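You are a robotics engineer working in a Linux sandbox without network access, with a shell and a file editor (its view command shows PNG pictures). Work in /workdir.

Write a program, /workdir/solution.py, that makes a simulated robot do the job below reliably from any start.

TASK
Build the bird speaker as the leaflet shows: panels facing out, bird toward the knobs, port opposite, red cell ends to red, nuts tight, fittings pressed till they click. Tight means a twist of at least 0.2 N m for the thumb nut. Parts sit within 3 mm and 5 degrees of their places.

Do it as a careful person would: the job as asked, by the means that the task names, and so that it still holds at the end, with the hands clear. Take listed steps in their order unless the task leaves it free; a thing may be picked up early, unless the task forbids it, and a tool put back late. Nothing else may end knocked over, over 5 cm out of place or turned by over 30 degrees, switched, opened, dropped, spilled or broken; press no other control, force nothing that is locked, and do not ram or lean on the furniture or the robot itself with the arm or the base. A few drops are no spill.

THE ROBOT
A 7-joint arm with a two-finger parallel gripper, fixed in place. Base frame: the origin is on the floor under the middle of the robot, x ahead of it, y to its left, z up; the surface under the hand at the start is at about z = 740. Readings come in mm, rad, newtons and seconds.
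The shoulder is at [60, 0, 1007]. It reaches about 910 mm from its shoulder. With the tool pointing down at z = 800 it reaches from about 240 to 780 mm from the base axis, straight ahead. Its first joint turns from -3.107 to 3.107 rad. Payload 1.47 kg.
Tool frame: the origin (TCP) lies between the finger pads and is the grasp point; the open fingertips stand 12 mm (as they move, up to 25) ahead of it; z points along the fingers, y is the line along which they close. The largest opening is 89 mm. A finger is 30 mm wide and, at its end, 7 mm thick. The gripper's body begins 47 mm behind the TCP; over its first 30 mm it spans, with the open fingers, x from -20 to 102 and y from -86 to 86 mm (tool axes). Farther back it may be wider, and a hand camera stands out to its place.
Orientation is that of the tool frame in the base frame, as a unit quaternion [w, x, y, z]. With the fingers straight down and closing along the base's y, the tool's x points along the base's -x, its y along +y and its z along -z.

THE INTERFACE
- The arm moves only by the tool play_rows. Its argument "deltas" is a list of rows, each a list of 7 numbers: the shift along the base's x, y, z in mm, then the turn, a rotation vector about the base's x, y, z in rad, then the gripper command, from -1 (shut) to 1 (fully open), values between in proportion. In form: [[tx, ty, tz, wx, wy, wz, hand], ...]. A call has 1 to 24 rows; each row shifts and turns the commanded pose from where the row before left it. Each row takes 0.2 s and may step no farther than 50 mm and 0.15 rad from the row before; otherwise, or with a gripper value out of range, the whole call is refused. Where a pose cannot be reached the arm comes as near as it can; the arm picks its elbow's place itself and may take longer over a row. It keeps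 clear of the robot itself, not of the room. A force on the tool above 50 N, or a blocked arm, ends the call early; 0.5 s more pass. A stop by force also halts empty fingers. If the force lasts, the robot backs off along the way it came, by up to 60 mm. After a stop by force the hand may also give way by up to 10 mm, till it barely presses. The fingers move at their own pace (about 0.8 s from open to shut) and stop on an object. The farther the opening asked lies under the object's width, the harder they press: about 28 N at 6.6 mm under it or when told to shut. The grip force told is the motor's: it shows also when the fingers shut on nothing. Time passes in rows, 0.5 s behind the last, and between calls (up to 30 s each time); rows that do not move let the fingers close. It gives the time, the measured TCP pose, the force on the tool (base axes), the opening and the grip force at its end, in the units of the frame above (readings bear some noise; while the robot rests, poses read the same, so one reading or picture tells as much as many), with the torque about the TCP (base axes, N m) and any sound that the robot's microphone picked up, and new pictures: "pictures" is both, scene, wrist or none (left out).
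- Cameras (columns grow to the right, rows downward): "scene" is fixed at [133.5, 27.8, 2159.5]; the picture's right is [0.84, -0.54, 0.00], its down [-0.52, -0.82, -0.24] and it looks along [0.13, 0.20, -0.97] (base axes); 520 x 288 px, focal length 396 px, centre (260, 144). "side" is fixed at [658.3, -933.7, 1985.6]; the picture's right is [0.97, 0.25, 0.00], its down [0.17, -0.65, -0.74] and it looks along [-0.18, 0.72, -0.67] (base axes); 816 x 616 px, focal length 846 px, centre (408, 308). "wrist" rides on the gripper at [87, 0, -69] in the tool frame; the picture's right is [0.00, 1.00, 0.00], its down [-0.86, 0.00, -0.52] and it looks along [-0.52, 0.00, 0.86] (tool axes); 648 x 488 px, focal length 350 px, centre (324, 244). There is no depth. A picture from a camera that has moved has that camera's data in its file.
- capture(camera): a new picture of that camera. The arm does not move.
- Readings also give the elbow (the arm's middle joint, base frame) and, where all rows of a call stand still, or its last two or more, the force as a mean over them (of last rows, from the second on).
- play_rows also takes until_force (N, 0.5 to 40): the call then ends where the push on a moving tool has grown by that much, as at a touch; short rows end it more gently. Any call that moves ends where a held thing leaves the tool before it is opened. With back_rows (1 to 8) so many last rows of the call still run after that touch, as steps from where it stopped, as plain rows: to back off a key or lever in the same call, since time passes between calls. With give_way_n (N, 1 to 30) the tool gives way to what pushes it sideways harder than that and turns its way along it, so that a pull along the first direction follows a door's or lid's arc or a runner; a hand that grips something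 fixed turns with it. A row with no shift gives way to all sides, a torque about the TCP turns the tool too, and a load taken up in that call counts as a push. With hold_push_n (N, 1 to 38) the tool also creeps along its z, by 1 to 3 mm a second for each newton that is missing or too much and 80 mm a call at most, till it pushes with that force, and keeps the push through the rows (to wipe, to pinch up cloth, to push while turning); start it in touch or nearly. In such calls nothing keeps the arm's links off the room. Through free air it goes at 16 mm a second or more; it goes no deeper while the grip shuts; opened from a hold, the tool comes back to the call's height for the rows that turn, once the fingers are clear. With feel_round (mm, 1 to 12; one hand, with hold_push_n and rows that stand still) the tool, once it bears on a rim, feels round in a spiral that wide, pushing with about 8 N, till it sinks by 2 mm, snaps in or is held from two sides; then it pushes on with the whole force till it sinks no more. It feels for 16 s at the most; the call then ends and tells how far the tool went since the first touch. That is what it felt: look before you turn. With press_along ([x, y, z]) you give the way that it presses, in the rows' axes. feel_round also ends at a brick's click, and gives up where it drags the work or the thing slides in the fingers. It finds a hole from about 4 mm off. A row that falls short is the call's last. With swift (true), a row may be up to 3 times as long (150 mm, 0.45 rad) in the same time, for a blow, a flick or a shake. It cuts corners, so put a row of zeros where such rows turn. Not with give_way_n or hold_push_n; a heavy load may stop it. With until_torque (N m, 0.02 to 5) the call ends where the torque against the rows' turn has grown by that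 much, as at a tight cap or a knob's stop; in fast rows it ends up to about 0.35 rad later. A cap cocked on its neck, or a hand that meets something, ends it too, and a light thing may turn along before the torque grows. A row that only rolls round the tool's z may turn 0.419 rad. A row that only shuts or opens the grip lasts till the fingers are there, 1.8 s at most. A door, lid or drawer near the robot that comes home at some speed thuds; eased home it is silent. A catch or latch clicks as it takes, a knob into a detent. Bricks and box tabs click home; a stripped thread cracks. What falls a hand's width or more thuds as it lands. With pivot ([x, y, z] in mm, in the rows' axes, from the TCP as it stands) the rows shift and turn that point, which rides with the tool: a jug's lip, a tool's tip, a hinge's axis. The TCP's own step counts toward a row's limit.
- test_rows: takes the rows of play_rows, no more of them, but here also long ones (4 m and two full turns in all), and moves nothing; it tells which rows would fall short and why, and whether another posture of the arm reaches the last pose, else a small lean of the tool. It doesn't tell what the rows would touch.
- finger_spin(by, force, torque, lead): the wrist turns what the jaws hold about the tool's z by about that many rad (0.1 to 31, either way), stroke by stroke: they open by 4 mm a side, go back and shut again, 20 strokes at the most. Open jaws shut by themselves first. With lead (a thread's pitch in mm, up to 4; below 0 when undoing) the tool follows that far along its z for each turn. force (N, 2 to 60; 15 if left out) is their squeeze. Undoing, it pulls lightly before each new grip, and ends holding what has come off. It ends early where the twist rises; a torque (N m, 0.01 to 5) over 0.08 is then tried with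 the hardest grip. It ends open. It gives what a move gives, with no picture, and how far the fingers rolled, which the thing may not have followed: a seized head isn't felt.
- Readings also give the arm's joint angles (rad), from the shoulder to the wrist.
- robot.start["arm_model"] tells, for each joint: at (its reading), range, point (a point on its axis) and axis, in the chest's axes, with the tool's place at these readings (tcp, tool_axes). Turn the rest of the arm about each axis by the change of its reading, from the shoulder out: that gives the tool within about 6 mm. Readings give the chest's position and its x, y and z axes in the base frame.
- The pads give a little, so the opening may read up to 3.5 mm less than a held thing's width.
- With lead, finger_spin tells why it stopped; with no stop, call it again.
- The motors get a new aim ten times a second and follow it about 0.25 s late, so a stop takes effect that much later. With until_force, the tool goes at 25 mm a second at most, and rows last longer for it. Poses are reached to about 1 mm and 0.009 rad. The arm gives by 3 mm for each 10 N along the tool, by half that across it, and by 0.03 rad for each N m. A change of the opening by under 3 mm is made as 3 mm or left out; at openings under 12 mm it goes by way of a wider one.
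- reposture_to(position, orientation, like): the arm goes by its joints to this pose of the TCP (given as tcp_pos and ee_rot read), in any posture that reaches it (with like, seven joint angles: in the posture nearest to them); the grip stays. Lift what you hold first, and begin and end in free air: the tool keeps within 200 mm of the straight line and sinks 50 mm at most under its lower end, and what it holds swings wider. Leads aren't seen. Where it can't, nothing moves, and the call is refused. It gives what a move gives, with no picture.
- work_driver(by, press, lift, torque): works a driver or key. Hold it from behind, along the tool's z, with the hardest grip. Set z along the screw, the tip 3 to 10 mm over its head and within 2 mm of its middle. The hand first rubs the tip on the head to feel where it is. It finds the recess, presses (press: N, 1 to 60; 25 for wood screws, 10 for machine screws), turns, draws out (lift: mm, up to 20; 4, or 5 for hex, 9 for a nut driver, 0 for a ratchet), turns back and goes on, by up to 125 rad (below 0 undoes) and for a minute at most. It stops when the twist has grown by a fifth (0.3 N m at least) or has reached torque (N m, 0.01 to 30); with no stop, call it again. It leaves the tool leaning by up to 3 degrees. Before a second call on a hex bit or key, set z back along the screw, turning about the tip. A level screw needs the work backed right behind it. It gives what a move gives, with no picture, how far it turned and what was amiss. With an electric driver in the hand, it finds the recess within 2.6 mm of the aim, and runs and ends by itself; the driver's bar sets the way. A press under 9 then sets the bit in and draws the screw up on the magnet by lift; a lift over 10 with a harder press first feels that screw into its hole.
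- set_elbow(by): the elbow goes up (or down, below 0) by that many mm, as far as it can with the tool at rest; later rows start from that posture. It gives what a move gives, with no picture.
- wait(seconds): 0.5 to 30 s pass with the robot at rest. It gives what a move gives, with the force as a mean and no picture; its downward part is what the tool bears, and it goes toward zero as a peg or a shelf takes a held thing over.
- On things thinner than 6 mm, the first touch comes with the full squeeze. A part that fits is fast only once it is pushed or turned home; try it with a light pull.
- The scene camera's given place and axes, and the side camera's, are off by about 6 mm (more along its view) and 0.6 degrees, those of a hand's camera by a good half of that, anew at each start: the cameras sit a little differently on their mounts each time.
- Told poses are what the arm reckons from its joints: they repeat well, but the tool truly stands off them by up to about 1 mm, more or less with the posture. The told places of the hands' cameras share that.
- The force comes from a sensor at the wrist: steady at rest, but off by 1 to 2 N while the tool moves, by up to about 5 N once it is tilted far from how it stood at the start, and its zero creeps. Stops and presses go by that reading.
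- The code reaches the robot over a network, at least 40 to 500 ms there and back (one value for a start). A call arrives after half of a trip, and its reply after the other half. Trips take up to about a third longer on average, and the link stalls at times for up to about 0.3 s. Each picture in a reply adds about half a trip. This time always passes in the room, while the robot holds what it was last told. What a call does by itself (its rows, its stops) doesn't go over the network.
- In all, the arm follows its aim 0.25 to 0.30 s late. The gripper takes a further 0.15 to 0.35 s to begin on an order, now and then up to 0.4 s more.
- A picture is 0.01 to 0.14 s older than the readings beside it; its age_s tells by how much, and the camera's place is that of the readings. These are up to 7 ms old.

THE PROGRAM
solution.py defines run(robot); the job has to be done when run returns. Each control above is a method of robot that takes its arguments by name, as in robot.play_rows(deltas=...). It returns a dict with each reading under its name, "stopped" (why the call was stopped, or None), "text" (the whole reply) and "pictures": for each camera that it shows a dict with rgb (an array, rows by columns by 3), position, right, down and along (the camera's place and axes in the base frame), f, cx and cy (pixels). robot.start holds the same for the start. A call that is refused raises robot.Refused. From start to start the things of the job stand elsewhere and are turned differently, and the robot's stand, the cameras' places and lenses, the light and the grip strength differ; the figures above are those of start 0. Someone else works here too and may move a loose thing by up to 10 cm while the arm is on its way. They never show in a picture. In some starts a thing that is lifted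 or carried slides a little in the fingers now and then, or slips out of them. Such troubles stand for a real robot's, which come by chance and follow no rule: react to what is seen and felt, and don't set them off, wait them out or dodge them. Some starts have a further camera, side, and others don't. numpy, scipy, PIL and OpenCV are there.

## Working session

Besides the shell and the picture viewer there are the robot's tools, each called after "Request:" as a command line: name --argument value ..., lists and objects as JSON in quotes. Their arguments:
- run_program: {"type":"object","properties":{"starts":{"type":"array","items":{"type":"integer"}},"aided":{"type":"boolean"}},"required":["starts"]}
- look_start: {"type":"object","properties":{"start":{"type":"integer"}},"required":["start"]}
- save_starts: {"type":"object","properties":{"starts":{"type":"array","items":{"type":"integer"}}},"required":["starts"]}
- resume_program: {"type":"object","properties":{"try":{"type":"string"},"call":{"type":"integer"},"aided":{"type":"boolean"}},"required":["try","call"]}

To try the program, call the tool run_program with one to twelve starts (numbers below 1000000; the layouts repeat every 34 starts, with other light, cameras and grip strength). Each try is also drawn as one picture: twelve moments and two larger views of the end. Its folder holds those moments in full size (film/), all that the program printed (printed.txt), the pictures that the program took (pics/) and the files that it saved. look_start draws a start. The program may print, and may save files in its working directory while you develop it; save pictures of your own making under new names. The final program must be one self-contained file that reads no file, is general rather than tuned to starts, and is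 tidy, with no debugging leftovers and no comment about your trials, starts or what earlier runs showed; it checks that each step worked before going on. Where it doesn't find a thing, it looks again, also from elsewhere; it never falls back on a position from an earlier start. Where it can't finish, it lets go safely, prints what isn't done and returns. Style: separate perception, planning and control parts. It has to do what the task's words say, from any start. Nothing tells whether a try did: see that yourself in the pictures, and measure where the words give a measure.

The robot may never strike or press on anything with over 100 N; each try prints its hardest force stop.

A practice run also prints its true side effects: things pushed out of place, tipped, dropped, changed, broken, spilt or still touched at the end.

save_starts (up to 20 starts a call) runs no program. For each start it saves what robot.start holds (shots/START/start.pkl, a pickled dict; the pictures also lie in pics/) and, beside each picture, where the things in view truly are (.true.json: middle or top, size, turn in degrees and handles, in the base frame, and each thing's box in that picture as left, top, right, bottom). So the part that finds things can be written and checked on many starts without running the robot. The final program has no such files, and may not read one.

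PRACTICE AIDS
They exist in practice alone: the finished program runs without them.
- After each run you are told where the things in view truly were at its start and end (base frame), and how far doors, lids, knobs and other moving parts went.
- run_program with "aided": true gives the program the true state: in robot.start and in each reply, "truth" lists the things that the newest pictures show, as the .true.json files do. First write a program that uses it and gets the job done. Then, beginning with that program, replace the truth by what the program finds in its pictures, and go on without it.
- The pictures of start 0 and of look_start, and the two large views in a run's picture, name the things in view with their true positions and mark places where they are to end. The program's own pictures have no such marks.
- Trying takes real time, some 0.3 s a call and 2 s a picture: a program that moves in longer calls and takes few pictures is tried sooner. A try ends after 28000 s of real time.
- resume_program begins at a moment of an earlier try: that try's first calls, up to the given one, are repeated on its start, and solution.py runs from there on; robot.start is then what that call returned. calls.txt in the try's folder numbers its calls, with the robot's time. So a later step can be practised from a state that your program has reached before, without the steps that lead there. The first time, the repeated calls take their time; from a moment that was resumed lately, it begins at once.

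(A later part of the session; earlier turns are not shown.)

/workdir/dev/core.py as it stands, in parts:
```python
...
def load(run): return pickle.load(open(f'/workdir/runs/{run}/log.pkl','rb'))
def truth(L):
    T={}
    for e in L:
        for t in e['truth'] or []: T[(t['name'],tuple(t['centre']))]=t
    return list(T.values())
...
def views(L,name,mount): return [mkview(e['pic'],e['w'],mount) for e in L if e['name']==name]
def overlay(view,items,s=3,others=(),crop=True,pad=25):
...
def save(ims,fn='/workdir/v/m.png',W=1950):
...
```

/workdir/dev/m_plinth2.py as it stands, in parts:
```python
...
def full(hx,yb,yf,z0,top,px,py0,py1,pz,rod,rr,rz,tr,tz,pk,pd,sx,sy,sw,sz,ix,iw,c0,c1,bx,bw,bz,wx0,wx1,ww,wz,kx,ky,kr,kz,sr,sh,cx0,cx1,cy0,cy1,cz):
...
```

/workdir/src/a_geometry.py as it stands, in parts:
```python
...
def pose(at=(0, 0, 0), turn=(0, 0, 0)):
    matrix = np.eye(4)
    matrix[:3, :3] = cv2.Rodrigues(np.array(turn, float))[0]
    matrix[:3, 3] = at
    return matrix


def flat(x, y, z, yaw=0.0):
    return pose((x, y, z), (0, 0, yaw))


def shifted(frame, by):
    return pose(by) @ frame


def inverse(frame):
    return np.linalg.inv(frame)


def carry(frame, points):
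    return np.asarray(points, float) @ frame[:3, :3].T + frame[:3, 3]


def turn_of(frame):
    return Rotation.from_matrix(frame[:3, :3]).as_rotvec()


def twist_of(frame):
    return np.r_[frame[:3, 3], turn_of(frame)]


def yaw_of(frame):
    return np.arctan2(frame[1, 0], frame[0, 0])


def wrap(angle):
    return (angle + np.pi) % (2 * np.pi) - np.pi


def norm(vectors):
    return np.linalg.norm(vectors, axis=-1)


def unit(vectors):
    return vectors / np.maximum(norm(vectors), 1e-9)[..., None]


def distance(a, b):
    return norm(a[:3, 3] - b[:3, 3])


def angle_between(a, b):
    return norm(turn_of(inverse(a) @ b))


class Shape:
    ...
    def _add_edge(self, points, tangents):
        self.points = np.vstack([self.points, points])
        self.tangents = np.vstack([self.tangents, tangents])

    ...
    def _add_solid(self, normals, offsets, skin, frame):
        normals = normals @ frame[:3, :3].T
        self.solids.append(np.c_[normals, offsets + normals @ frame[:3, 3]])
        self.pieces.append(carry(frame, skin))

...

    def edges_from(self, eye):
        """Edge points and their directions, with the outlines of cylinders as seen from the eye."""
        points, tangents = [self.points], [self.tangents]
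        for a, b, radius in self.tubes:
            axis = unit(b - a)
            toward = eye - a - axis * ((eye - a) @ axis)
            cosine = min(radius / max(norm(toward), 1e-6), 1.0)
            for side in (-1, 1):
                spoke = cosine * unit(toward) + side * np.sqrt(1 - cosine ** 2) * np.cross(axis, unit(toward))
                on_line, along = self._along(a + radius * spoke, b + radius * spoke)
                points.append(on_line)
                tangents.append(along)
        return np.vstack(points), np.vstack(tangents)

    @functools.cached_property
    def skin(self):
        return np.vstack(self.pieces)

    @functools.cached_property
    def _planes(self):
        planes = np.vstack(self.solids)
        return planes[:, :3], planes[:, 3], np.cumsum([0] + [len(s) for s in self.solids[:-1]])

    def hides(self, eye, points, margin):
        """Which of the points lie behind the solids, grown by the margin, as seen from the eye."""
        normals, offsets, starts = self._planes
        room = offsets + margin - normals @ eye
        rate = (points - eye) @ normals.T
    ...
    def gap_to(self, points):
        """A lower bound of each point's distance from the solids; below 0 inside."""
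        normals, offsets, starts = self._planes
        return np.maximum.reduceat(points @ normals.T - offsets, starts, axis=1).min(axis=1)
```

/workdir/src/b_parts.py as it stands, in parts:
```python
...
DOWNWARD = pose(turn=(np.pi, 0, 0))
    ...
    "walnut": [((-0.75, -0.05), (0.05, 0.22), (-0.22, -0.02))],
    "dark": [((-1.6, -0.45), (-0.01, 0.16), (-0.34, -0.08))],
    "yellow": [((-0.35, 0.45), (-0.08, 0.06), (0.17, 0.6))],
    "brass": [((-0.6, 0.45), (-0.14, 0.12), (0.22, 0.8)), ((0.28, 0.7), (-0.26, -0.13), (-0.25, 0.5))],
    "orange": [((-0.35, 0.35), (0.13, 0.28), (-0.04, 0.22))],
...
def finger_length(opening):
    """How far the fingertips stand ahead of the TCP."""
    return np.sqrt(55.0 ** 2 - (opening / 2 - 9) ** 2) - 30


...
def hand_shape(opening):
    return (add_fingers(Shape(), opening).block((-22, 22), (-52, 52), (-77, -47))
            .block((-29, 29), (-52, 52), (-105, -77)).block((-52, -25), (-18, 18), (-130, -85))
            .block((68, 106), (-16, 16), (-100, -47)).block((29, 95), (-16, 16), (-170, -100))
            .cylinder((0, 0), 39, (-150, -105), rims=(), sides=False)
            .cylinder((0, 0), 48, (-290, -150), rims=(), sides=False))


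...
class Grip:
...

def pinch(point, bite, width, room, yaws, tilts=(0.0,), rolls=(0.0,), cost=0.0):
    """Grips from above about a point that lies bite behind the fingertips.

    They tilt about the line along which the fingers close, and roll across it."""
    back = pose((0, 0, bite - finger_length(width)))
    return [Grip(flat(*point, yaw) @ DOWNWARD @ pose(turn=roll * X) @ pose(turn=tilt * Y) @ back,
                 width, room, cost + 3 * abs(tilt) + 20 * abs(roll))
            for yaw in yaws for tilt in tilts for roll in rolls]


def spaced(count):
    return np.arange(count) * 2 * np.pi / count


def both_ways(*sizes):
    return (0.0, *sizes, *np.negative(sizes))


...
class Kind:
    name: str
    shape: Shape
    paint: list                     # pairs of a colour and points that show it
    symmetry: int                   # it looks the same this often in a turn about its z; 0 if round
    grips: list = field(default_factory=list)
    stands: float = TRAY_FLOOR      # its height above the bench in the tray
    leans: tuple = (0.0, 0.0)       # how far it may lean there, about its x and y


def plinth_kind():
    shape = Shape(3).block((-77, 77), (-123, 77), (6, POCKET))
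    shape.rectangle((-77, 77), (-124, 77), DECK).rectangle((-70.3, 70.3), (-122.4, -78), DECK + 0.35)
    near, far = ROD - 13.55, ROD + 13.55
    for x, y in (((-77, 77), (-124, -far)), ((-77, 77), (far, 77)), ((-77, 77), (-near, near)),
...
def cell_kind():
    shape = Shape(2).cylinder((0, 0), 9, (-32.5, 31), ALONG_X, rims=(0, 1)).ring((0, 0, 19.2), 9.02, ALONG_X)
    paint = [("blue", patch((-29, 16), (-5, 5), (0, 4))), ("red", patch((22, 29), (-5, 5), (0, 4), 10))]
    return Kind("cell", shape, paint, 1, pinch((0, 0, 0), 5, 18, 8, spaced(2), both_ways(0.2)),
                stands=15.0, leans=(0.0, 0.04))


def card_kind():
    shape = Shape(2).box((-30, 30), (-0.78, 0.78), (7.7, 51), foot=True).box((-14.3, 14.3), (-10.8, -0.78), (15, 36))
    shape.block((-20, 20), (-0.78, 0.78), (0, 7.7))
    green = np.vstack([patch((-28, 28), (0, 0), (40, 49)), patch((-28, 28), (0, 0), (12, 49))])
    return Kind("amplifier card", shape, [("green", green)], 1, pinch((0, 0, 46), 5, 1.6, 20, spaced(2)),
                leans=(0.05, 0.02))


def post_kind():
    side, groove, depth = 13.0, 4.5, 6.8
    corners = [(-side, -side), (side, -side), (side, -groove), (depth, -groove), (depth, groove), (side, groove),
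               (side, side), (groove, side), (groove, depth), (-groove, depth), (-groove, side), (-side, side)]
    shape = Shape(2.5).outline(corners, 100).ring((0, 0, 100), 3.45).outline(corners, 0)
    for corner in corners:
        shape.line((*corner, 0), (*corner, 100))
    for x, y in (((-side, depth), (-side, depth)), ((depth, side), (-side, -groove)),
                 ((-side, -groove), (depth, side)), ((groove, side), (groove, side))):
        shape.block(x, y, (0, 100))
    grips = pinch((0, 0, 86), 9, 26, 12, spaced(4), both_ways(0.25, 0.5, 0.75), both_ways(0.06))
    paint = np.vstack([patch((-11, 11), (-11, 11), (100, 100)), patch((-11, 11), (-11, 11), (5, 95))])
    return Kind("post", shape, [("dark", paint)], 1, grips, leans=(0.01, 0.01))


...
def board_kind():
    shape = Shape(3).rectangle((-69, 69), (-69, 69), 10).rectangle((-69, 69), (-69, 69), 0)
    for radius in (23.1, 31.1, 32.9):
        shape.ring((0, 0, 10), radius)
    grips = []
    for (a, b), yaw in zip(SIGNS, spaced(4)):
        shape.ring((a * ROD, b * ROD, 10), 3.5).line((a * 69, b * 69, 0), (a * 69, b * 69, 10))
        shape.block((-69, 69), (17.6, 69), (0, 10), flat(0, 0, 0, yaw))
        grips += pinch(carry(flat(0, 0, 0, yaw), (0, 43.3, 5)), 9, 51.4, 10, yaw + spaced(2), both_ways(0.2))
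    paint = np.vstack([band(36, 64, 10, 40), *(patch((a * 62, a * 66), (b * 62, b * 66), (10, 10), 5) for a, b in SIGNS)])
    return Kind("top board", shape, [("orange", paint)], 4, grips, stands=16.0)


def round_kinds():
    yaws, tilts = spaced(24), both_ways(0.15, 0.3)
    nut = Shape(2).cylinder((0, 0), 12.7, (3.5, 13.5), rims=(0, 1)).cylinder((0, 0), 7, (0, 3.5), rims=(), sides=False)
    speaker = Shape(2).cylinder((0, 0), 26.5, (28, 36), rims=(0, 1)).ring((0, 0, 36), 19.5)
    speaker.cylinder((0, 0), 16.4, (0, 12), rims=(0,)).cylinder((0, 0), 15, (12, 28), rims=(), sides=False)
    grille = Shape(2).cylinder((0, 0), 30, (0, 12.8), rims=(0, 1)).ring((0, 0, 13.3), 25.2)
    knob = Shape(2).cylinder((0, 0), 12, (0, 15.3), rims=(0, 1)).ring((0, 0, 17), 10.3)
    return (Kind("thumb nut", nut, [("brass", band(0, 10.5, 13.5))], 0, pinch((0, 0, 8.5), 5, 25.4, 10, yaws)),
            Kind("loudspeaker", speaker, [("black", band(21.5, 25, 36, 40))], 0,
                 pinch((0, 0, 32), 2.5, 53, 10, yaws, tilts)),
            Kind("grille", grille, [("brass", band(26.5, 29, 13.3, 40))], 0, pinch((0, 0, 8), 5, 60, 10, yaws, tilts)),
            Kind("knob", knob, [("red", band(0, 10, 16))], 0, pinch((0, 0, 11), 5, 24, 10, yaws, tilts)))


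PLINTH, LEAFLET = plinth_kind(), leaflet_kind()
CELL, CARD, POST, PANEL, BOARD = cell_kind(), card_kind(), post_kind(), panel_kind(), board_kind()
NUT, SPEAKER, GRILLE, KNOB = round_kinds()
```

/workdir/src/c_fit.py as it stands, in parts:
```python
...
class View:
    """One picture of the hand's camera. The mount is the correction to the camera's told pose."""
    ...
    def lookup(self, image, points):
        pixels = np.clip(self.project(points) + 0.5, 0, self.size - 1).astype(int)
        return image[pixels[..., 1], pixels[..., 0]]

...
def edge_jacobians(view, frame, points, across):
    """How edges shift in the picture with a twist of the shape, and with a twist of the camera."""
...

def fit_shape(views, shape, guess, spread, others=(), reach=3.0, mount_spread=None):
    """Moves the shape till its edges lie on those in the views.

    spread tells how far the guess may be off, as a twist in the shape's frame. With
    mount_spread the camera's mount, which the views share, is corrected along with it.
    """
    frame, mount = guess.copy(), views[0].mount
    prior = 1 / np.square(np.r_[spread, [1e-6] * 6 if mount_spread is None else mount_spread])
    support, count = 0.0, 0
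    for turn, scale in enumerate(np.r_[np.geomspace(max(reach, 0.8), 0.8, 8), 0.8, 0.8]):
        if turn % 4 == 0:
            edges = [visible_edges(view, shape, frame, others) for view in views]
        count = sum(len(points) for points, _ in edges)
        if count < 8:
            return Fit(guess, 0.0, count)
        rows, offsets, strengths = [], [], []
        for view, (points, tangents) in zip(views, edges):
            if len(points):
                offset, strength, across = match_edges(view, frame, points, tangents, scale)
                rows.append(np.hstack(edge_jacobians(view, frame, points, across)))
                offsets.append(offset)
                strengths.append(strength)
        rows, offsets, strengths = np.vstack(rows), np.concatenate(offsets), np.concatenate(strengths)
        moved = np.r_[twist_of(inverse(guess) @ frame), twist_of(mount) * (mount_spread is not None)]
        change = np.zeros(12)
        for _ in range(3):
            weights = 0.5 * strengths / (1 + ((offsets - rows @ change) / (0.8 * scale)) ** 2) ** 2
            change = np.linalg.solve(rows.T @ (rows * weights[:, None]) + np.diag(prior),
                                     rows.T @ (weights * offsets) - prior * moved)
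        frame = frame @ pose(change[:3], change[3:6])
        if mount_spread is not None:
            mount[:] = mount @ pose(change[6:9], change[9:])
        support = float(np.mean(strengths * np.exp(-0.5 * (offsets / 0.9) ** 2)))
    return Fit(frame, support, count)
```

View /workdir/v/m.png

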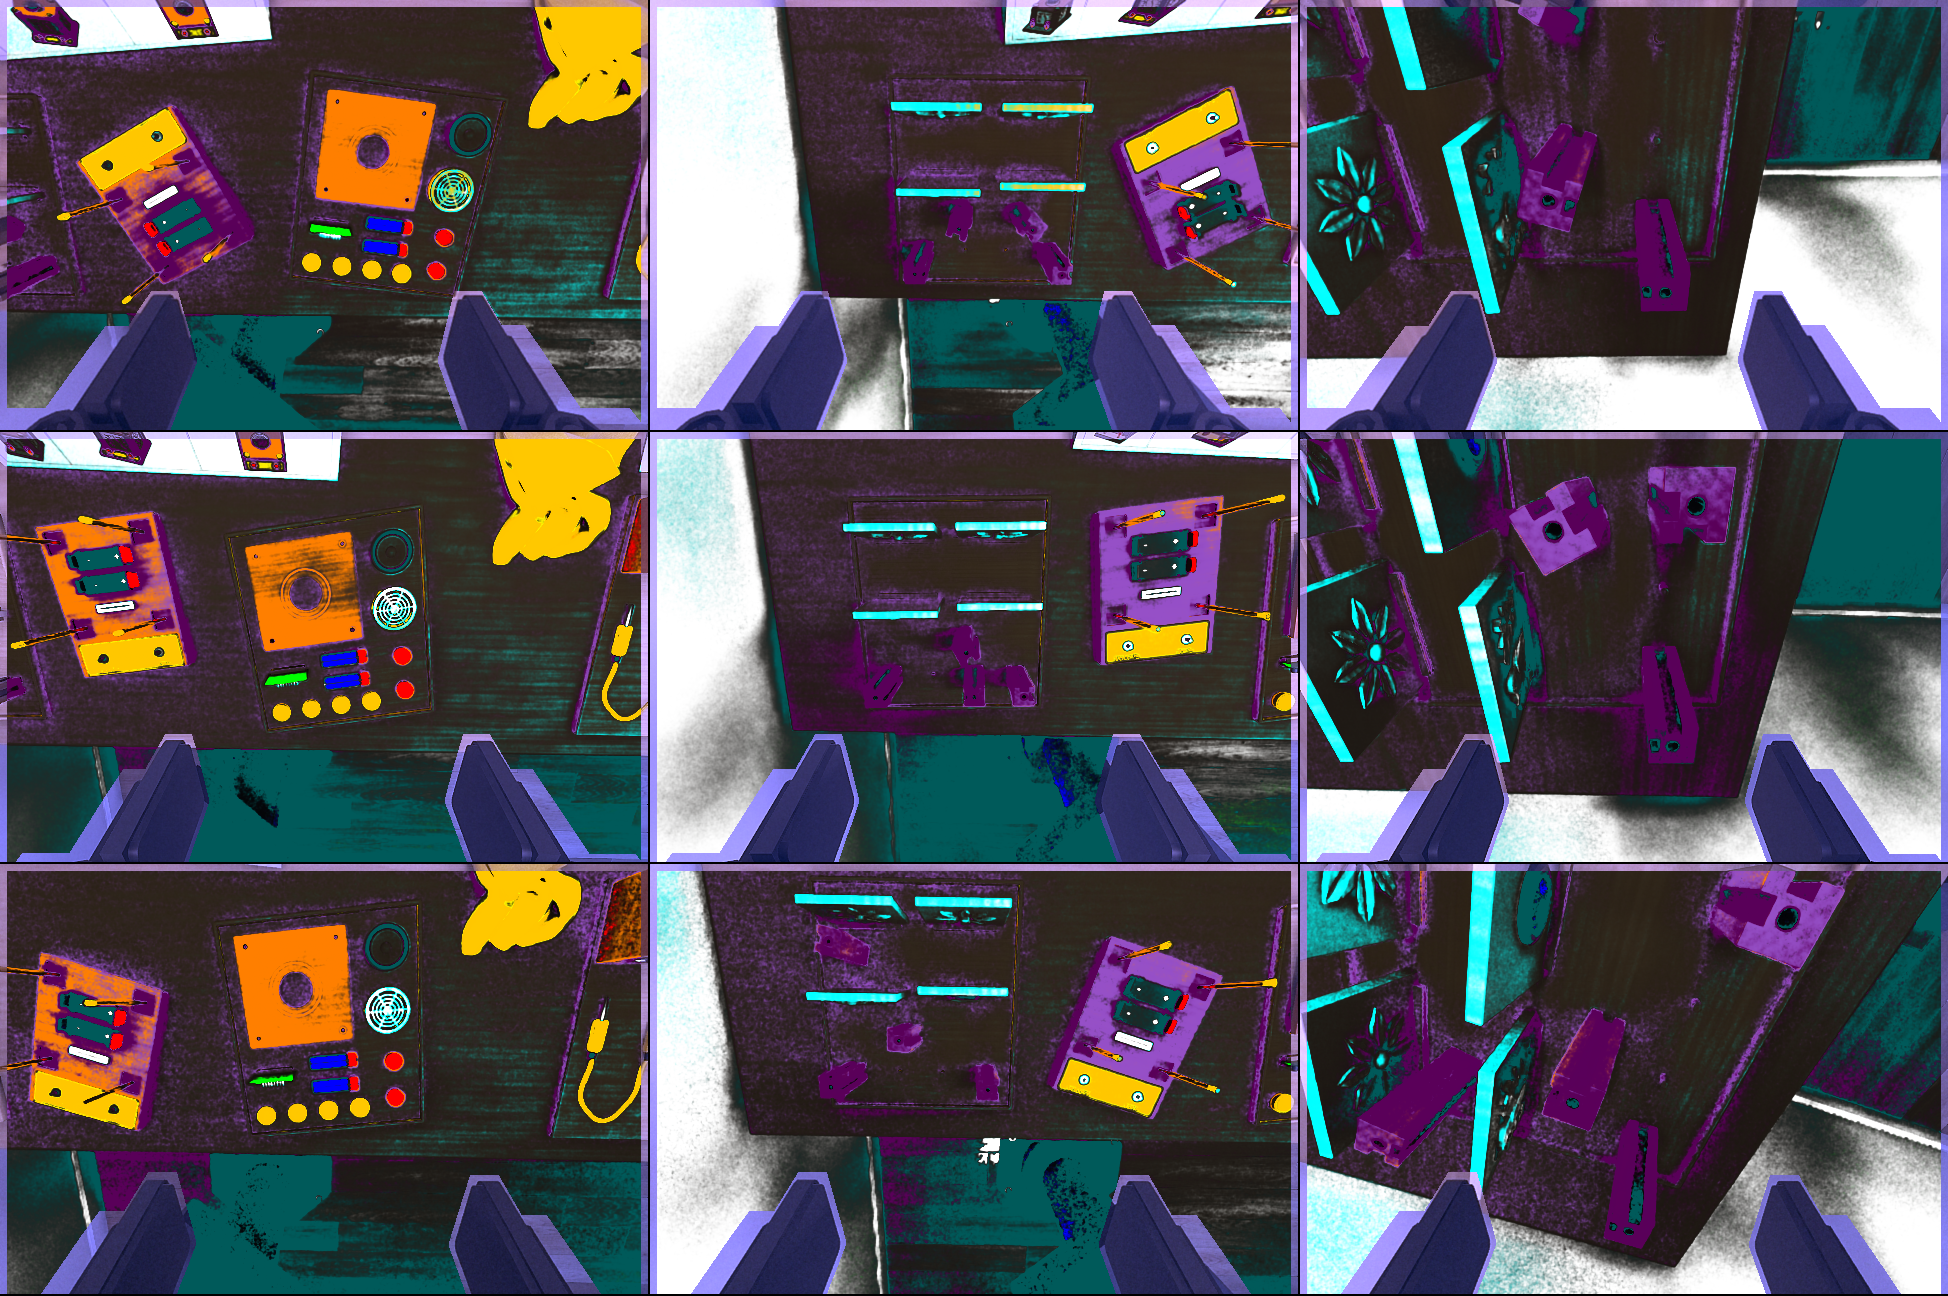

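```bash
cd /workdir; python3 - <<'E'
s=open('src/b_parts.py').read()
s=s.replace('((0.28, 0.7), (-0.26, -0.13), (-0.25, 0.5))]','((0.3, 0.8), (-0.28, -0.16), (-0.35, 0.5))]')
s=s.replace('"dark": [((-1.6, -0.45), (-0.01, 0.16), (-0.34, -0.08))]','"dark": [((-1.6, -0.35), (-0.01, 0.18), (-0.34, -0.1))]')
s=s.replace('''    leans: tuple = (0.0, 0.0)       # how far it may lean there, about its x and y
''','''    leans: tuple = (0.0, 0.0)       # how far it may lean there, about its x and y
    guises: int = 1                 # so many turns about its z are told apart by edges, not by colour

    @property
    def radius(self):
        return norm(self.shape.skin[:, :2]).max()
''')
s=s.replace("                leans=(0.05, 0.02))","                leans=(0.05, 0.02), guises=2)").replace("leans=(0.01, 0.01))","leans=(0.01, 0.01), guises=4)")
open('src/b_parts.py','w').write(s)
E
cat > src/d_search.py <<'E'


# =============================================================================
# Perception: finding things
# =============================================================================


def halo(points, width):
    """Points that ring the given ones round, at their top and at their foot."""
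    angle = spaced(24)
    spokes = np.c_[np.cos(angle), np.sin(angle)]
    hull = cv2.convexHull((points[:, None, :2] + width * spokes).reshape(-1, 2).astype(np.float32))[:, 0]
    hull = np.vstack([hull, hull[:1]])
    run = np.r_[0, np.cumsum(norm(np.diff(hull, axis=0)))]
    ring = np.column_stack([np.interp(angle / (2 * np.pi) * run[-1], run, line) for line in hull.T])
    return np.vstack([np.c_[ring, np.full(len(ring), z)] for z in (points[:, 2].max(), points[:, 2].min())])


def colour_share(views, maps, points):
    """How well sets of points show a colour, over all the views that see them."""
    found, seen = 0.0, 0.1 * points.shape[-2]
    for view, likeness in zip(views, maps):
        values = view.lookup(np.dstack([likeness * view.clear, view.clear]), points).sum(axis=-2)
        found, seen = found + values[..., 0], seen + values[..., 1]
    return found / seen


def colour_guesses(views, kind, rest, near, radius):
    """Poses at which the kind, resting so, has its colours and its surroundings don't; the best first."""
    step = np.clip(kind.radius / 14, 3, 10)
    paint = [([view.likeness(colour) for view in views], carry(rest, points)) for colour, points in kind.paint]
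    anchor = paint[0][1][0] * (1, 1, 0)
    ticks = np.arange(-radius, radius, step)
    grid = np.stack(np.meshgrid(ticks, ticks, [0.0]), -1).reshape(-1, 3)
    grid = grid[norm(grid) < radius] + (near[0], near[1], 0) + anchor
    grid = grid[colour_share(views, paint[0][0], (grid + paint[0][1][0] - anchor)[:, None]) > 0.3]
    upright = rest[2, 2] > 0.9 or rest[2, 2] < -0.9
    repeats = kind.symmetry * kind.guises if upright else 1
    yaws = np.arange(0, 2 * np.pi / repeats, step / kind.radius) if repeats else [0.0]
    ring = halo(carry(rest, kind.shape.skin), 1.5 * step)
    guesses = []
    for yaw in yaws:
        turn = flat(0, 0, 0, yaw)
        origins = grid - carry(turn, anchor)
        origins = origins[colour_share(views, paint[0][0], origins[:, None] + carry(turn, paint[0][1][1::5])) > 0.4]
        inside = [colour_share(views, maps, origins[:, None] + carry(turn, points)) for maps, points in paint]
        outside = colour_share(views, paint[0][0], origins[:, None] + carry(turn, ring))
        scores = np.prod(inside, axis=0) ** (1 / len(paint)) - 0.8 * outside
        guesses.append(np.c_[scores, origins[:, :2], np.full(len(scores), yaw)])
    guesses = np.vstack(guesses)
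    guesses = guesses[guesses[:, 0] > 0.2]
    while len(guesses):
        score, x, y, yaw = guesses[np.argmax(guesses[:, 0])]
        yield score, flat(x, y, 0, yaw) @ rest
        guesses = guesses[norm(guesses[:, 1:3] - (x, y)) > 0.7 * kind.radius]


def resting_spread(kind, shift, turn=0.1):
    """How far a standing thing may be from a guess."""
    return [shift, shift, 0.3, kind.leans[0] + 1e-4, kind.leans[1] + 1e-4, turn if kind.symmetry else 1e-4]


def find(views, kind, rest, near, radius, count=1, others=()):
    """Up to so many things of a kind within the radius, the most certain first."""
    found = []
    for score, guess in itertools.islice(colour_guesses(views, kind, rest, near, radius), count + 3):
        if any(shape.gap_to(carry(inverse(frame) @ guess, kind.paint[0][1])).mean() < 2 for shape, frame in others):
            continue
        spread = resting_spread(kind, 5 + kind.radius / 20)
        fits = [fit_shape(views, kind.shape, guess @ flat(0, 0, 0, yaw), spread, others, reach=3 + kind.radius / 40)
                for yaw in spaced(kind.guises)]
        best = max(fits, key=lambda fit: fit.support)
        found.append((score * best.support, best))
    found.sort(key=lambda entry: -entry[0])
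    return found
E
cat > /tmp/t.py <<'E'
exec(open('/workdir/dev/core.py').read())
M=pickle.load(open('dev/mounts2.pkl','rb')); RUNS=('004_start0','004_start11','004_start15')
ims=[]
for r,m in zip(RUNS,M):
    L=load(r); V=views(L,'over',m[0]); items=[]
    for k,n in ((PLINTH,1),(LEAFLET,1),(BOARD,1),(PANEL,4),(POST,4),(CELL,2),(CARD,1),(NUT,4),(SPEAKER,1),(GRILLE,1),(KNOB,2)):
        t=time.time()
        F=find(V,k,flat(0,0,740+k.stands),m[1][:3,3],480,n,items)
        print(k.name,round(time.time()-t,1),[(round(float(s/max(f.support,1e-6)),2),round(f.support,2),*np.r_[f.frame[:2,3],np.degrees(yaw_of(f.frame))].round().astype(int).tolist()) for s,f in F[:n+1]])
        items+=[(k.shape,f.frame) for s,f in F[:n]]
    ims+=[overlay(v,items,1.5,crop=False)[:480] for v in V[1:]]
    print([(t['name'][:6],*t['centre'][:2],t['yaw']) for t in truth(L) if 'post' in t['name'] or 'card' in t['name']])
save(ims)
E
python3 /tmp/t.py
```

```text
plinth 1.7 [(0.85, 0.61, 344, 365, 163), (0.38, 0.26, 400, 558, -17)]
leaflet 1.6 [(0.75, 0.54, 442, 565, -41), (0.62, 0.37, 588, 447, -39)]
top board 0.5 [(0.91, 0.61, 600, 236, 38), (0.4, 0.22, 651, 183, 46)]
panel 2.4 [(0.85, 0.65, 172, 701, 136), (0.88, 0.59, 98, 629, 136), (0.83, 0.39, 490, 508, -41), (0.82, 0.3, 406, 572, 140), (0.83, 0.26, 366, 607, 139)]
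post 1.6 [(0.62, 0.72, 151, 525, 103), (0.61, 0.64, 138, 456, -40), (0.6, 0.63, 13, 584, -43), (0.66, 0.53, 95, 589, 63), (0.48, 0.51, 19, 591, 120)]
cell 0.8 [(0.94, 0.76, 521, 124, -51), (0.94, 0.72, 547, 146, -52), (0.31, 0.35, 545, 119, -122)]
amplifier card 0.4 [(0.64, 0.76, 489, 203, -52), (0.4, 0.51, 476, 219, -51)]
thumb nut 0.3 [(0.86, 0.76, 429, 183, 0), (0.84, 0.71, 457, 148, 0), (0.83, 0.7, 485, 112, 0), (0.83, 0.66, 514, 77, 0), (0.63, 0.66, 514, 76, 0)]
loudspeaker 0.5 [(0.71, 0.86, 700, 169, 0), (0.6, 0.23, 346, 125, 0)]
grille 0.2 [(0.68, 0.75, 643, 121, 0)]
knob 0.2 [(0.81, 0.64, 553, 42, 0), (0.79, 0.65, 593, 74, 0), (0.55, 0.63, 551, 44, 0)]
[('corner', 12.0, 581.0, -45.0), ('corner', 91.0, 584.0, -154.0), ('corner', 152.0, 522.0, 104.0), ('corner', 140.0, 454.0, -45.0), ('amplif', 484.0, 200.0, -52.0)]
plinth 1.6 [(0.87, 0.81, 352, 486, -37), (0.3, 0.22, 232, 518, 48)]
leaflet 1.0 [(0.88, 0.89, 510, 520, -46), (0.6, 0.3, 656, 407, -38)]
top board 0.4 [(0.87, 0.85, 527, 296, 54), (0.33, 0.28, 473, 241, 39)]
panel 1.8 [(0.81, 0.82, 170, 603, -43), (0.8, 0.84, 228, 664, 136), (0.84, 0.7, 76, 678, 137), (0.77, 0.76, 141, 747, 137), (0.79, 0.36, 486, 530, -44)]
post 1.3 [(0.65, 0.82, 105, 592, -108), (0.61, 0.79, 74, 546, 47), (0.56, 0.79, -12, 628, -42), (0.65, 0.58, 119, 501, -111), (0.58, 0.6, -10, 627, 87)]
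cell 0.8 [(0.9, 0.93, 482, 166, -36), (0.9, 0.93, 502, 193, -36), (0.38, 0.42, 507, 168, -105)]
amplifier card 0.5 [(0.81, 0.78, 429, 234, -36), (0.49, 0.51, 448, 219, -37)]
thumb nut 0.2 [(0.86, 0.88, 487, 118, 0), (0.85, 0.86, 451, 144, 0), (0.85, 0.86, 415, 171, 0), (0.85, 0.85, 378, 197, 0)]
loudspeaker 0.5 [(0.75, 0.91, 642, 258, 0), (0.6, 0.26, 351, 119, 0)]
grille 0.2 [(0.75, 0.85, 600, 197, 0)]
knob 0.2 [(0.84, 0.85, 535, 96, 0), (0.83, 0.86, 565, 138, 0), (0.68, 0.85, 535, 96, 0)]
[('corner', -13.0, 627.0, -43.0), ('corner', 106.0, 591.0, -107.0), ('corner', 75.0, 545.0, 47.0), ('corner', 118.0, 504.0, -43.0), ('amplif', 427.0, 229.0, -36.0)]
plinth 1.5 [(0.86, 0.6, 323, 486, -61), (0.36, 0.2, 357, 390, -81)]
leaflet 0.7 [(0.34, 0.12, 73, 16, -92)]
top board 0.4 [(0.93, 0.63, 553, 339, 52), (0.31, 0.26, 617, 299, 61)]
panel 0.7 [(0.92, 0.77, 174, 666, -45), (0.88, 0.74, 149, 812, -45), (0.91, 0.72, 234, 727, -45), (0.87, 0.71, 84, 745, 136), (0.71, 0.59, 185, 777, -45)]
post 1.1 [(0.69, 0.84, 109, 796, 121), (0.71, 0.76, 87, 677, 45), (0.68, 0.79, -8, 695, -44), (0.71, 0.74, 120, 568, 48), (0.62, 0.55, 4, 689, 172)]
cell 0.7 [(0.92, 0.7, 525, 237, -38), (0.9, 0.68, 504, 211, -38), (0.3, 0.36, 529, 212, -106)]
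amplifier card 0.3 [(0.61, 0.63, 453, 279, -36), (0.41, 0.46, 439, 287, 142)]
thumb nut 0.2 [(0.77, 0.66, 401, 246, 0), (0.78, 0.63, 435, 215, 0), (0.77, 0.62, 470, 188, 0), (0.76, 0.61, 505, 160, 0), (0.58, 0.71, 472, 191, 0)]
loudspeaker 0.5 [(0.63, 0.7, 666, 298, 0), (0.48, 0.21, 328, 54, 0)]
grille 0.2 [(0.57, 0.71, 623, 238, 0)]
knob 0.2 [(0.82, 0.67, 586, 181, 0), (0.79, 0.64, 554, 140, 0), (0.52, 0.67, 585, 181, 0)]
[('corner', -5.0, 695.0, -45.0), ('corner', 112.0, 794.0, 122.0), ('corner', 90.0, 677.0, -48.0), ('corner', 122.0, 568.0, -45.0), ('amplif', 448.0, 273.0, -38.0)]
```

```bash
cd /workdir; python3 - <<'E'
s=open('src/a_geometry.py').read()
s=s.replace('''    def edges_from(self, eye):''','''    def add(self, other, frame):
        self._add_edge(carry(frame, other.points), other.tangents @ frame[:3, :3].T)
        self.tubes += [(carry(frame, a), carry(frame, b), radius) for a, b, radius in other.tubes]
        for planes, piece in zip(other.solids, other.pieces):
            self._add_solid(planes[:, :3], planes[:, 3], piece, frame)
        return self

    def edges_from(self, eye):''')
s=s.replace('''    @functools.cached_property
    def _planes''','''    @functools.cached_property
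    def bounds(self):
        return self.skin.min(axis=0), self.skin.max(axis=0)

    @functools.cached_property
    def _planes''')
s+='''
    def least_gap(self, points, limit):
        """The smallest of these distances, if it lies under the limit."""
        low, high = self.bounds
        close = points[((points > low - limit) & (points < high + limit)).all(axis=1)]
        return min(self.gap_to(close).min(), limit) if len(close) else limit
'''
open('src/a_geometry.py','w').write(s)
s=open('src/c_fit.py').read()
s=s.replace("def fit_shape(views, shape, guess, spread, others=(), reach=3.0, mount_spread=None):","def fit_shape(views, shape, guess, spread, others=(), reach=3.0, pivot=np.eye(4), mount_spread=None):")
s=s.replace('''    spread tells how far the guess may be off, as a twist in the shape's frame. With
    mount_spread the camera's mount, which the views share, is corrected along with it.''','''    spread tells how far the guess may be off, as a twist about the pivot, a frame on the shape.
    With mount_spread the camera's mount, which the views share, is corrected along with it.''')
s=s.replace("rows.append(np.hstack(edge_jacobians(view, frame, points, across)))","rows.append(np.hstack(edge_jacobians(view, frame @ pivot, carry(inverse(pivot), points), across)))")
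s=s.replace("moved = np.r_[twist_of(inverse(guess) @ frame), ","moved = np.r_[twist_of(inverse(guess @ pivot) @ frame @ pivot), ")
s=s.replace("frame = frame @ pose(change[:3], change[3:6])","frame = frame @ pivot @ pose(change[:3], change[3:6]) @ inverse(pivot)")
open('src/c_fit.py','w').write(s)
E
cat > src/f_plan.py <<'E'


# =============================================================================
# Planning: what the arm can reach, where it can pass and how it takes a part
# =============================================================================

SHOULDER = np.array([60.0, 0.0, 1007.0])
FULL_STRETCH, FULL_ROLL = 640.0, 2.7
HEADROOM = 162.0    # above this height over the bench the way is free


def wrist_of(tool):
    """The wrist's distance from the shoulder, and the last joint's angle."""
    axis = tool[:3, 2]
    flange = tool[:3, 3] - 247 * axis
    forearm = np.r_[unit(flange[:2] - SHOULDER[:2]), -0.35]
    outward = unit(forearm - axis * (forearm @ axis))
    roll = np.arctan2(-outward @ tool[:3, 1], outward @ tool[:3, 0])
    return norm(flange - 76 * outward - SHOULDER), roll


def strain(tool):
    """How awkward a pose is for the arm; infinite where it is out of reach."""
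    stretch, roll = wrist_of(tool)
    if not 260 < stretch < FULL_STRETCH or abs(roll) > FULL_ROLL:
        return np.inf
    return 0.08 * roll ** 2 + max(0.0, stretch - 605) / 15


def bearing(frame):
    return np.arctan2(*(frame[1::-1, 3] - SHOULDER[1::-1]))


def heading_and_lean(tool, roll):
    """Splits a tool's turn into one about the vertical, counted as the last joint does, and a lean."""
    normal = np.cross(-Z, tool[:3, 2])
    lean = unit(normal) * np.arctan2(norm(normal), -tool[2, 2])
    straight = bearing(tool) - roll
    return straight + wrap(yaw_of(pose(turn=-lean) @ tool) - straight), lean


def glide(start, goal, roll, stride):
    """Poses along a straight line that turn the way round which the last joint allows."""
    heading, lean = heading_and_lean(start, roll)
    last_heading, last_lean = heading_and_lean(goal, wrist_of(goal)[1])
    turn = np.hypot(last_heading - heading, norm(last_lean - lean))
    count = int(np.ceil(max(distance(start, goal) / stride, turn / 0.12, 1)))
    return [pose(start[:3, 3] + k * (goal - start)[:3, 3], lean + k * (last_lean - lean))
            @ flat(0, 0, 0, heading + k * (last_heading - heading)) @ DOWNWARD
            for k in np.arange(1, count + 1) / count]


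def climb(tool, rise):
    """Poses that go straight up, and in toward the base where the arm's reach ends."""
    poses, inward = [], np.r_[unit(SHOULDER[:2] - tool[:2, 3]), 0]
    count = int(np.ceil(max(rise, 0) / 20))
    for _ in range(count):
        tool = shifted(tool, rise / count * Z)
        while wrist_of(tool)[0] > FULL_STRETCH + 2:
            tool = shifted(tool, inward)
        poses.append(tool)
    return poses


def lowest(tool, load):
    """The height of the lowest point of the hand and of what it holds."""
    points = [carry(tool, hand_shape(round(FULL_OPENING / 2)).skin)]
    points += [carry(tool @ held, shape.skin) for shape, held in load]
    return np.vstack(points)[:, 2].min()


def gap_between(shape, frame, obstacles, limit=12.0):
    for other, place in obstacles:
        relative = inverse(place) @ frame
        limit = other.least_gap(carry(relative, shape.skin), limit)
        limit = shape.least_gap(carry(inverse(relative), other.skin), limit)
    return limit


def visit_cost(tool, grip, part, obstacles, bench):
    """What it costs to come down to a pose, to open or shut there, and to leave with or without the part."""
    hand, held = hand_shape(round(grip.width + grip.room)), inverse(grip.tool)
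    if carry(tool, hand_shape(round(grip.width)).skin)[:, 2].min() < bench + 1:
        return np.inf
    obstacles = [(shape, frame) for shape, frame in obstacles if distance(frame, tool) < 480]
    gap = gap_between(hand, tool, obstacles)
    for above in climb(tool, bench + HEADROOM - lowest(tool, [(part, held)])):
        if gap < 1:
            break
        gap = gap_between(hand, above, obstacles, gap)
        if norm(above[:2, 3] - tool[:2, 3]) > 0.5:
            gap = gap_between(part, above @ held, obstacles, gap) if above[2, 3] > tool[2, 3] + 25 else 0
    return np.inf if gap < 1 else 3 * (1 - gap / 12) ** 2


def twins(kind, frame):
    """The poses in which a part looks as it does in this one."""
    return [frame @ flat(0, 0, 0, yaw) for yaw in spaced(kind.symmetry or 24)]


@dataclass
class Transfer:
    grip: Grip
    goal: np.ndarray
    cost: float


def plan_transfer(kind, frame, goals, obstacles, bench, grips):
    """The cheapest grip that takes the part from its pose to one of the goals, or None."""
    strains, visits = {}, {}

    def cached(table, tool, work):
        key = tuple(np.round(tool[:3].ravel() + 1e-4, 2))
        if key not in table:
            table[key] = work()
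        return table[key]

    options = []
    for grip in grips:
        taking = grip.cost + strain(frame @ grip.tool)
        for goal in goals if np.isfinite(taking) else ():
            tool = goal @ grip.tool
            options.append(Transfer(grip, goal, taking + cached(strains, tool, lambda: strain(tool))))
    best = Transfer(None, None, np.inf)
    for option in sorted(options, key=lambda option: option.cost):
        for tool in (frame @ option.grip.tool, option.goal @ option.grip.tool):
            if option.cost < best.cost:
                option.cost += cached(visits, tool, lambda: visit_cost(tool, option.grip, kind.shape, obstacles, bench))
        if option.cost < best.cost:
            best = option
    return best if best.grip else None


def viewpoint(target, eye, present, obstacles, bench, heading=None):
    """A pose that puts the camera at the eye, or as near as the arm can, with the target well in view."""
    inward = np.r_[unit(SHOULDER[:2] - eye[:2]), 0]
    headings = spaced(24) if heading is None else heading + np.array(both_ways(0.2, 0.4))
    for retreat in np.arange(0, 400, 20):
        place, options = eye + retreat * inward, []
        for yaw, pitch in itertools.product(headings, np.arange(-0.3, 0.95, 0.15)):
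            tool = flat(0, 0, 0, yaw) @ DOWNWARD @ pose(turn=pitch * Y)
            tool[:3, 3] = place - carry(tool, CAMERA[:3, 3])
            right, down, along = carry(inverse(tool @ CAMERA), target)
            aside = np.hypot(right / along, down / along + 0.12)
            if along > 0 and aside < 0.3:
                cost = strain(tool) + 4 * aside + abs(pitch) + 0.3 * angle_between(tool, present)
                options.append((cost, tool))
        for cost, tool in sorted(options, key=lambda option: option[0]):
            if (np.isfinite(cost) and lowest(tool, []) > bench + HEADROOM
                    and gap_between(hand_shape(round(FULL_OPENING)), tool, obstacles, 25) >= 25):
                return tool
        eye = eye + 5 * Z
    return None
E
cat > src/g_arm.py <<'E'


# =============================================================================
# Control: the arm and the gripper
# =============================================================================


class Setback(Exception):
    """Something did not go as planned; the step can be tried again."""


class Arm:
    """Moves the tool between poses, and keeps its newest readings."""

    def __init__(self, robot):
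        self.robot = robot
        self.mount = np.eye(4)
        self.offsets = []
        self.hand = 1.0
        self.clicks = 0
        self._read(robot.start)
        self.aim = self.tool

    def _read(self, reply):
        self.reply = reply
        self.opening = reply["width"]
        self.force = np.array(reply["force"])
        self.roll = reply["joint angles"][6]
        self.clicks += "click" in reply["text"]
        picture = (reply.get("pictures") or {}).get("wrist")
        if picture:
            self.view = View(picture, self.opening, self.mount)
            self.tool = self.view.tool
            self.offsets.append(self.tool[:3, 3] - reply["tcp_pos"])
        else:
            turn = Rotation.from_quat(np.roll(reply["ee_rot"], -1)).as_rotvec()
            self.tool = pose(reply["tcp_pos"] + np.median(self.offsets, axis=0), turn)

    def play(self, poses, **options):
        """Runs through the poses, one to a row. Tells whether it came to their end."""
        poses = list(poses)
        while poses:
            part, poses = poses[:24], poses[24:]
            rows = [[*(b - a)[:3, 3].tolist(), *turn_of(b @ inverse(a)).tolist(), self.hand]
                    for a, b in zip([self.aim] + part, part)]
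            self._read(self.robot.play_rows(deltas=rows, **{
                key: value for key, value in options.items() if key != "pictures" or not poses}))
            self.aim = part[-1]
            if self.reply["stopped"] or distance(self.aim, self.tool) > 2.5 + norm(self.force) * 0.35:
                self.aim = self.tool
            if self.reply["stopped"]:
                return False
        return True

    def _rows_through(self, waypoints, stride):
        poses, start, roll = [], self.aim, self.roll
        for waypoint in waypoints:
            poses += glide(start, waypoint, roll, stride)
            start, roll = waypoint, wrist_of(waypoint)[1]
        return poses

    def move(self, waypoints, stride=40.0, look=False):
        """Goes through free air."""
        poses = self._rows_through(waypoints, stride)
        poses.append(poses[-1] if poses else self.aim)
        if not self.play(poses, **({"pictures": "wrist"} if look else {})):
            raise Setback("the arm was stopped: " + self.reply["stopped"])

    def look(self):
        self.move([], look=True)
        return self.view

    def feel(self, waypoints, force, stride=5.0, **options):
        """Goes slowly till something pushes back with the force. Tells whether the way was free."""
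        return self.play(self._rows_through(waypoints, stride), until_force=float(force), **options)

    def settle(self, goal, point=(0, 0, 0), within=0.3):
        """Brings a point that rides with the tool over its goal; the joints take their aims in steps."""
        target, bias = carry(goal, point), np.zeros(3)
        for attempt in range(10):
            self.move([shifted(goal, bias)], stride=20)
            miss = target - carry(self.tool, point)
            if norm(miss[:2]) < within + 0.03 * attempt and abs(miss[2]) < 1:
                return
            bias = bias + 0.6 * miss

    def open_to(self, opening):
        self.hand = float(np.clip(2 * opening / FULL_OPENING - 1, -1, 1))
        self.play([self.aim] * 2)

    def straighten_elbow(self):
        """Takes the posture with the elbow upright, from which the wrist turns equally far both ways."""
        turn = np.roll(Rotation.from_matrix(self.tool[:3, :3]).as_quat(), 1)
        like = [float(bearing(self.tool)), -0.3, 0, 2.1, 0, 1.35, float(wrist_of(self.tool)[1])]
        try:
            self._read(self.robot.reposture_to(position=list(self.reply["tcp_pos"]), orientation=turn.tolist(), like=like))
        except self.robot.Refused:
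            return
        self.aim = self.tool

    def spin(self, angle, **options):
        self._read(self.robot.finger_spin(by=float(angle), **options))
        self.aim = self.tool
        self.hand = float(np.clip(2 * self.opening / FULL_OPENING - 1, -1, 1))
E
cat > /tmp/t.py <<'E'
exec(open('/workdir/dev/core.py').read())
import json
for s in range(20):
    T={}
    for f in glob.glob(f'shots/{s}/pics/*.true.json'):
        for t in json.load(open(f))['things']: T[(t['name'],tuple(t['centre']))]=t
    g=lambda n,z:[flat(*t['centre'][:2],z,np.radians(t['yaw'])) for t in T.values() if t['name']==n]
    P=g('speaker plinth',740)[0]@pose((0,23.5,0)); port=g('port panel',746)[0]@pose((0,2,0))
    pans=[port@pose(p) for p in ((0,0,0),(-120,0,0),(0,85,0),(-120,85,0))]; posts=sorted(g('corner post',746),key=lambda f:norm(f[:2,3]-(60,0)))
    out=[]; t=time.time(); placed=[(PLINTH.shape,P)]
    def do(kind,f,goal,obst,park):
        p=plan_transfer(kind,f,twins(kind,goal),obst,740,[q for q in kind.grips if q.cost<1]); tag='D'
        if p is None: p=plan_transfer(kind,f,[park],obst,740,kind.grips); tag='R'
        if p is None: out.append('FAIL%d'%norm(f[:2,3]-(60,0))); return
        out.append('%s%d/%.1f/%.1f'%(tag,norm(f[:2,3]-(60,0)),p.grip.cost,p.cost)); placed.append((kind.shape,goal))
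    for i,f in enumerate(posts): do(POST,f,P@flat(SIGNS[i][0]*56,SIGNS[i][1]*56,POCKET,i*np.pi/2),placed+[(POST.shape,q) for q in posts[i+1:]]+[(PANEL.shape,q) for q in pans],posts[0])
    for i,f in enumerate(pans): do(PANEL,f,P@flat(0,0,0,[np.pi,0,np.pi/2,-np.pi/2][i])@pose((0,-56,24)),placed+[(PANEL.shape,q) for q in pans[i+1:]],port)
    placed.append((BOARD.shape,P@pose((0,0,119.6)))); placed+=[(NUT.shape,P@pose((a*56,b*56,129.6))) for a,b in SIGNS]
    B=g('top board',740)[0]
    for x in (-40,40): do(KNOB,B@pose((123,-105,6)),P@pose((x,-100,25.8)),list(placed),None)
    do(SPEAKER,B@pose((115,37,6)),P@pose((0,0,101.6)),list(placed),P)
    print(s,*out,round(time.time()-t))
E
python3 /tmp/t.py
```

```text
0 D460/0.0/0.2 D530/0.0/0.4 D582/0.0/0.1 D584/0.0/0.3 D567/0.0/0.4 D638/0.0/0.2 D641/0.0/0.1 D704/0.8/1.1 D537/0.4/1.5 D537/0.4/1.5 D660/0.0/1.5 6Traceback (most recent call last):
  File "/tmp/t.py", line 20, in <module>
    for x in (-40,40): do(KNOB,B@pose((123,-105,6)),P@pose((x,-100,25.8)),list(placed),None)
                       ~~^^^^^^^^^^^^^^^^^^^^^^^^^^^^^^^^^^^^^^^^^^^^^^^^^^^^^^^^^^^^^^^^^^^
  File "/tmp/t.py", line 13, in do
    if p is None: p=plan_transfer(kind,f,[park],obst,740,kind.grips); tag='R'
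                    ~~~~~~~~~~~~~^^^^^^^^^^^^^^^^^^^^^^^^^^^^^^^^^^^
  File "/workdir/src/f_plan.py", line 122, in plan_transfer
    tool = goal @ grip.tool
           ~~~~~^~~~~~~~~~~
ValueError: matmul: Input operand 0 does not have enough dimensions (has 0, gufunc core with signature (n?,k),(k,m?)->(n?,m?) requires 1)
```

```bash
cd /workdir; python3 - <<'E'
s=open('src/b_parts.py').read()
old=s[s.index("def pinch("):s.index("def spaced")]
new='''def pinch(point, bite, width, room, yaws, tilts=(0.0,), rolls=(0.0,), floor=-np.inf):
    """Grips from above about a point that lies bite behind the fingertips, which stay over the floor.

    They tilt about the line along which the fingers close, and roll across it."""
    back, grips = pose((0, 0, bite - finger_length(width))), []
    for yaw, tilt, roll in itertools.product(yaws, tilts, rolls):
        height = max(point[2], floor + bite * np.cos(tilt) + 15.5 * abs(np.sin(tilt)))
        tool = flat(*point[:2], height, yaw) @ DOWNWARD @ pose(turn=roll * X) @ pose(turn=tilt * Y) @ back
        grips.append(Grip(tool, width, room, 3 * abs(tilt) + 20 * abs(roll)))
    return grips


'''
s=s.replace(old,new)
s=s.replace("pinch((0, 0, 32), 2.5, 53, 10, yaws, tilts))","pinch((0, 0, 32), 2.5, 53, 10, yaws, tilts, floor=29))")
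s=s.replace("pinch((0, 0, 8), 5, 60, 10, yaws, tilts)),","pinch((0, 0, 8), 5, 60, 10, yaws, tilts, floor=2)),")
s=s.replace("pinch((0, 0, 11), 5, 24, 10, yaws, tilts)))","pinch((0, 0, 10), 5, 24, 10, yaws, both_ways(0.15, 0.3, 0.45, 0.6), floor=2)))")
s=s.replace("spaced(2), both_ways(0.2)),\n                stands=15.0","spaced(2)),\n                stands=15.0")
s=s.replace("yaw + spaced(2), both_ways(0.2))","yaw + spaced(2))")
s=s.replace("yaws, tilts = spaced(24), both_ways(0.15, 0.3)","yaws, tilts = spaced(24), both_ways(0.1, 0.2)")
open('src/b_parts.py','w').write(s)
s=open('/tmp/t.py').read()
s=s.replace("[q for q in kind.grips if q.cost<1]","[q for q in kind.grips if q.cost<1 or kind is KNOB]").replace("list(placed),None)","list(placed),P)")
open('/tmp/t.py','w').write(s)
E
python3 /tmp/t.py
```

```text
0 D460/0.0/0.2 D530/0.0/0.4 D582/0.0/0.1 D584/0.0/0.3 D567/0.0/0.4 D638/0.0/0.2 D641/0.0/0.1 D704/0.8/1.1 D537/0.4/1.8 D537/0.4/1.8 D660/0.0/1.5 8
1 D494/0.0/0.1 D587/0.0/0.1 D591/0.0/0.3 D637/0.0/0.0 D593/0.0/0.4 D677/0.0/0.4 D659/0.0/0.4 D736/0.8/2.0 D441/0.4/2.4 FAIL441 D568/0.0/1.5 12
2 D600/0.0/0.0 D633/0.0/0.0 D670/0.8/2.2 D711/0.8/0.8 R707/0.8/1.0 R772/1.5/2.5 R782/2.9/5.5 FAIL842 D619/0.4/2.6 D619/0.4/2.3 D746/0.6/3.3 7
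3 D495/0.0/0.4 D591/0.0/0.3 D633/0.0/0.2 D656/0.0/0.1 D595/0.0/0.1 D677/0.0/0.7 D663/0.0/0.2 D737/0.8/2.5 D471/0.4/1.8 D471/0.4/1.9 D590/0.0/1.5 8
4 D568/0.0/0.0 D612/0.0/0.0 D708/0.8/1.1 D734/0.8/1.7 D666/0.0/0.4 D750/0.8/2.6 D732/0.8/2.5 R809/2.2/2.8 D465/0.4/2.1 D465/0.4/1.9 D601/0.0/1.5 9
5 D578/0.0/0.1 D676/0.0/0.2 D719/0.8/1.3 D719/0.8/0.8 D675/0.0/0.5 R761/1.5/1.7 D740/0.8/2.9 R819/2.2/3.3 D506/0.4/2.4 D506/0.4/2.2 D641/0.0/1.5 10
6 D547/0.0/0.2 D645/0.0/0.3 D666/0.0/0.1 D719/0.8/3.5 D653/0.0/0.4 D722/0.8/1.5 D727/0.8/2.5 R790/2.2/3.4 D630/0.4/5.0 D630/0.4/3.1 D759/0.6/4.2 7
7 D593/0.0/0.3 D649/0.8/0.9 D685/0.8/1.6 D697/0.8/0.8 D702/0.8/0.9 R764/1.5/2.4 R779/3.7/6.1 FAIL835 D673/0.4/2.0 D673/0.4/2.5 FAIL787 4
8 D511/0.0/0.1 D607/0.0/0.2 D617/0.0/0.1 D653/0.0/0.6 D620/0.0/0.3 D681/0.0/0.6 D698/0.8/1.1 R752/1.5/2.3 D573/0.4/1.9 D573/0.4/1.8 D698/0.3/2.0 8
9 D497/0.0/0.1 D589/0.0/0.1 D633/0.0/0.1 D638/0.0/0.3 D596/0.0/0.4 D680/0.0/0.5 D663/0.0/0.2 D739/0.8/2.6 D446/0.4/1.9 D446/0.4/1.8 D564/0.0/1.5 9
10 D561/0.0/0.1 D634/0.0/0.3 D634/0.0/0.1 D676/0.0/0.3 D668/0.0/0.4 D735/0.8/2.3 R742/1.5/2.4 R804/2.2/4.5 D619/0.4/2.1 D619/0.4/1.9 D742/0.6/3.1 7
11 D507/0.0/0.0 D545/0.0/0.0 D592/0.0/0.2 D631/0.0/0.0 D611/0.0/0.3 D683/0.0/0.9 D684/0.8/1.0 R749/1.5/1.8 D524/0.4/2.7 D524/0.9/2.8 D637/0.0/1.5 10
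12 D449/0.0/0.3 D524/0.0/0.3 D526/0.0/0.6 D567/0.0/0.3 D556/0.0/0.2 D624/0.0/0.3 D632/0.0/0.1 D692/0.8/1.1 D505/0.4/1.8 D505/0.4/1.8 D624/0.0/1.5 9
13 D510/0.0/0.3 D600/0.0/0.4 D622/0.0/0.1 D648/0.0/0.2 D610/0.0/0.2 D691/0.8/1.1 D678/0.0/0.4 R752/1.5/1.8 D504/0.4/1.8 D504/0.4/1.8 D630/0.0/1.5 8
14 D557/0.0/0.4 D640/0.0/0.5 D672/0.0/0.0 D686/0.0/0.9 D661/0.0/0.1 D737/0.8/2.4 D732/0.8/2.5 R801/2.2/3.3 D508/0.4/1.8 D508/0.4/1.9 D637/0.0/1.5 8
15 D571/0.0/0.1 D677/0.0/0.3 D698/0.8/1.1 R795/1.5/5.6 D674/0.0/0.5 D749/0.8/3.0 R745/1.5/1.8 R814/2.2/4.2 D552/0.4/2.3 D552/0.4/2.2 D671/0.0/1.5 9
16 D512/0.0/0.1 D577/0.0/0.7 D633/0.0/0.2 D642/0.0/0.1 D618/0.0/0.4 D689/0.8/0.9 D692/0.8/1.0 R756/1.5/1.8 D586/0.4/1.9 D586/0.4/1.9 D710/0.3/2.3 7
17 D533/0.0/0.1 D572/0.0/0.1 D660/0.0/0.4 D681/0.0/0.6 D636/0.0/0.5 D711/0.8/0.9 D708/0.8/1.2 R776/1.5/2.5 D484/0.4/2.3 D484/0.4/2.1 D613/0.0/1.5 10
18 D571/0.0/0.3 D610/0.0/0.4 D698/0.8/0.9 D730/0.8/0.9 D674/0.0/0.2 D749/0.8/3.3 R745/1.5/1.8 R814/2.2/4.2 D568/0.4/3.0 FAIL568 D688/0.3/2.0 11
19 D422/0.0/0.2 D485/0.0/0.1 D532/0.0/0.1 D565/0.0/0.4 D532/0.0/0.4 D594/0.0/0.2 D610/0.0/0.1 D665/0.0/0.4 D586/0.4/1.8 D586/0.4/1.8 D691/0.3/2.0 7
```

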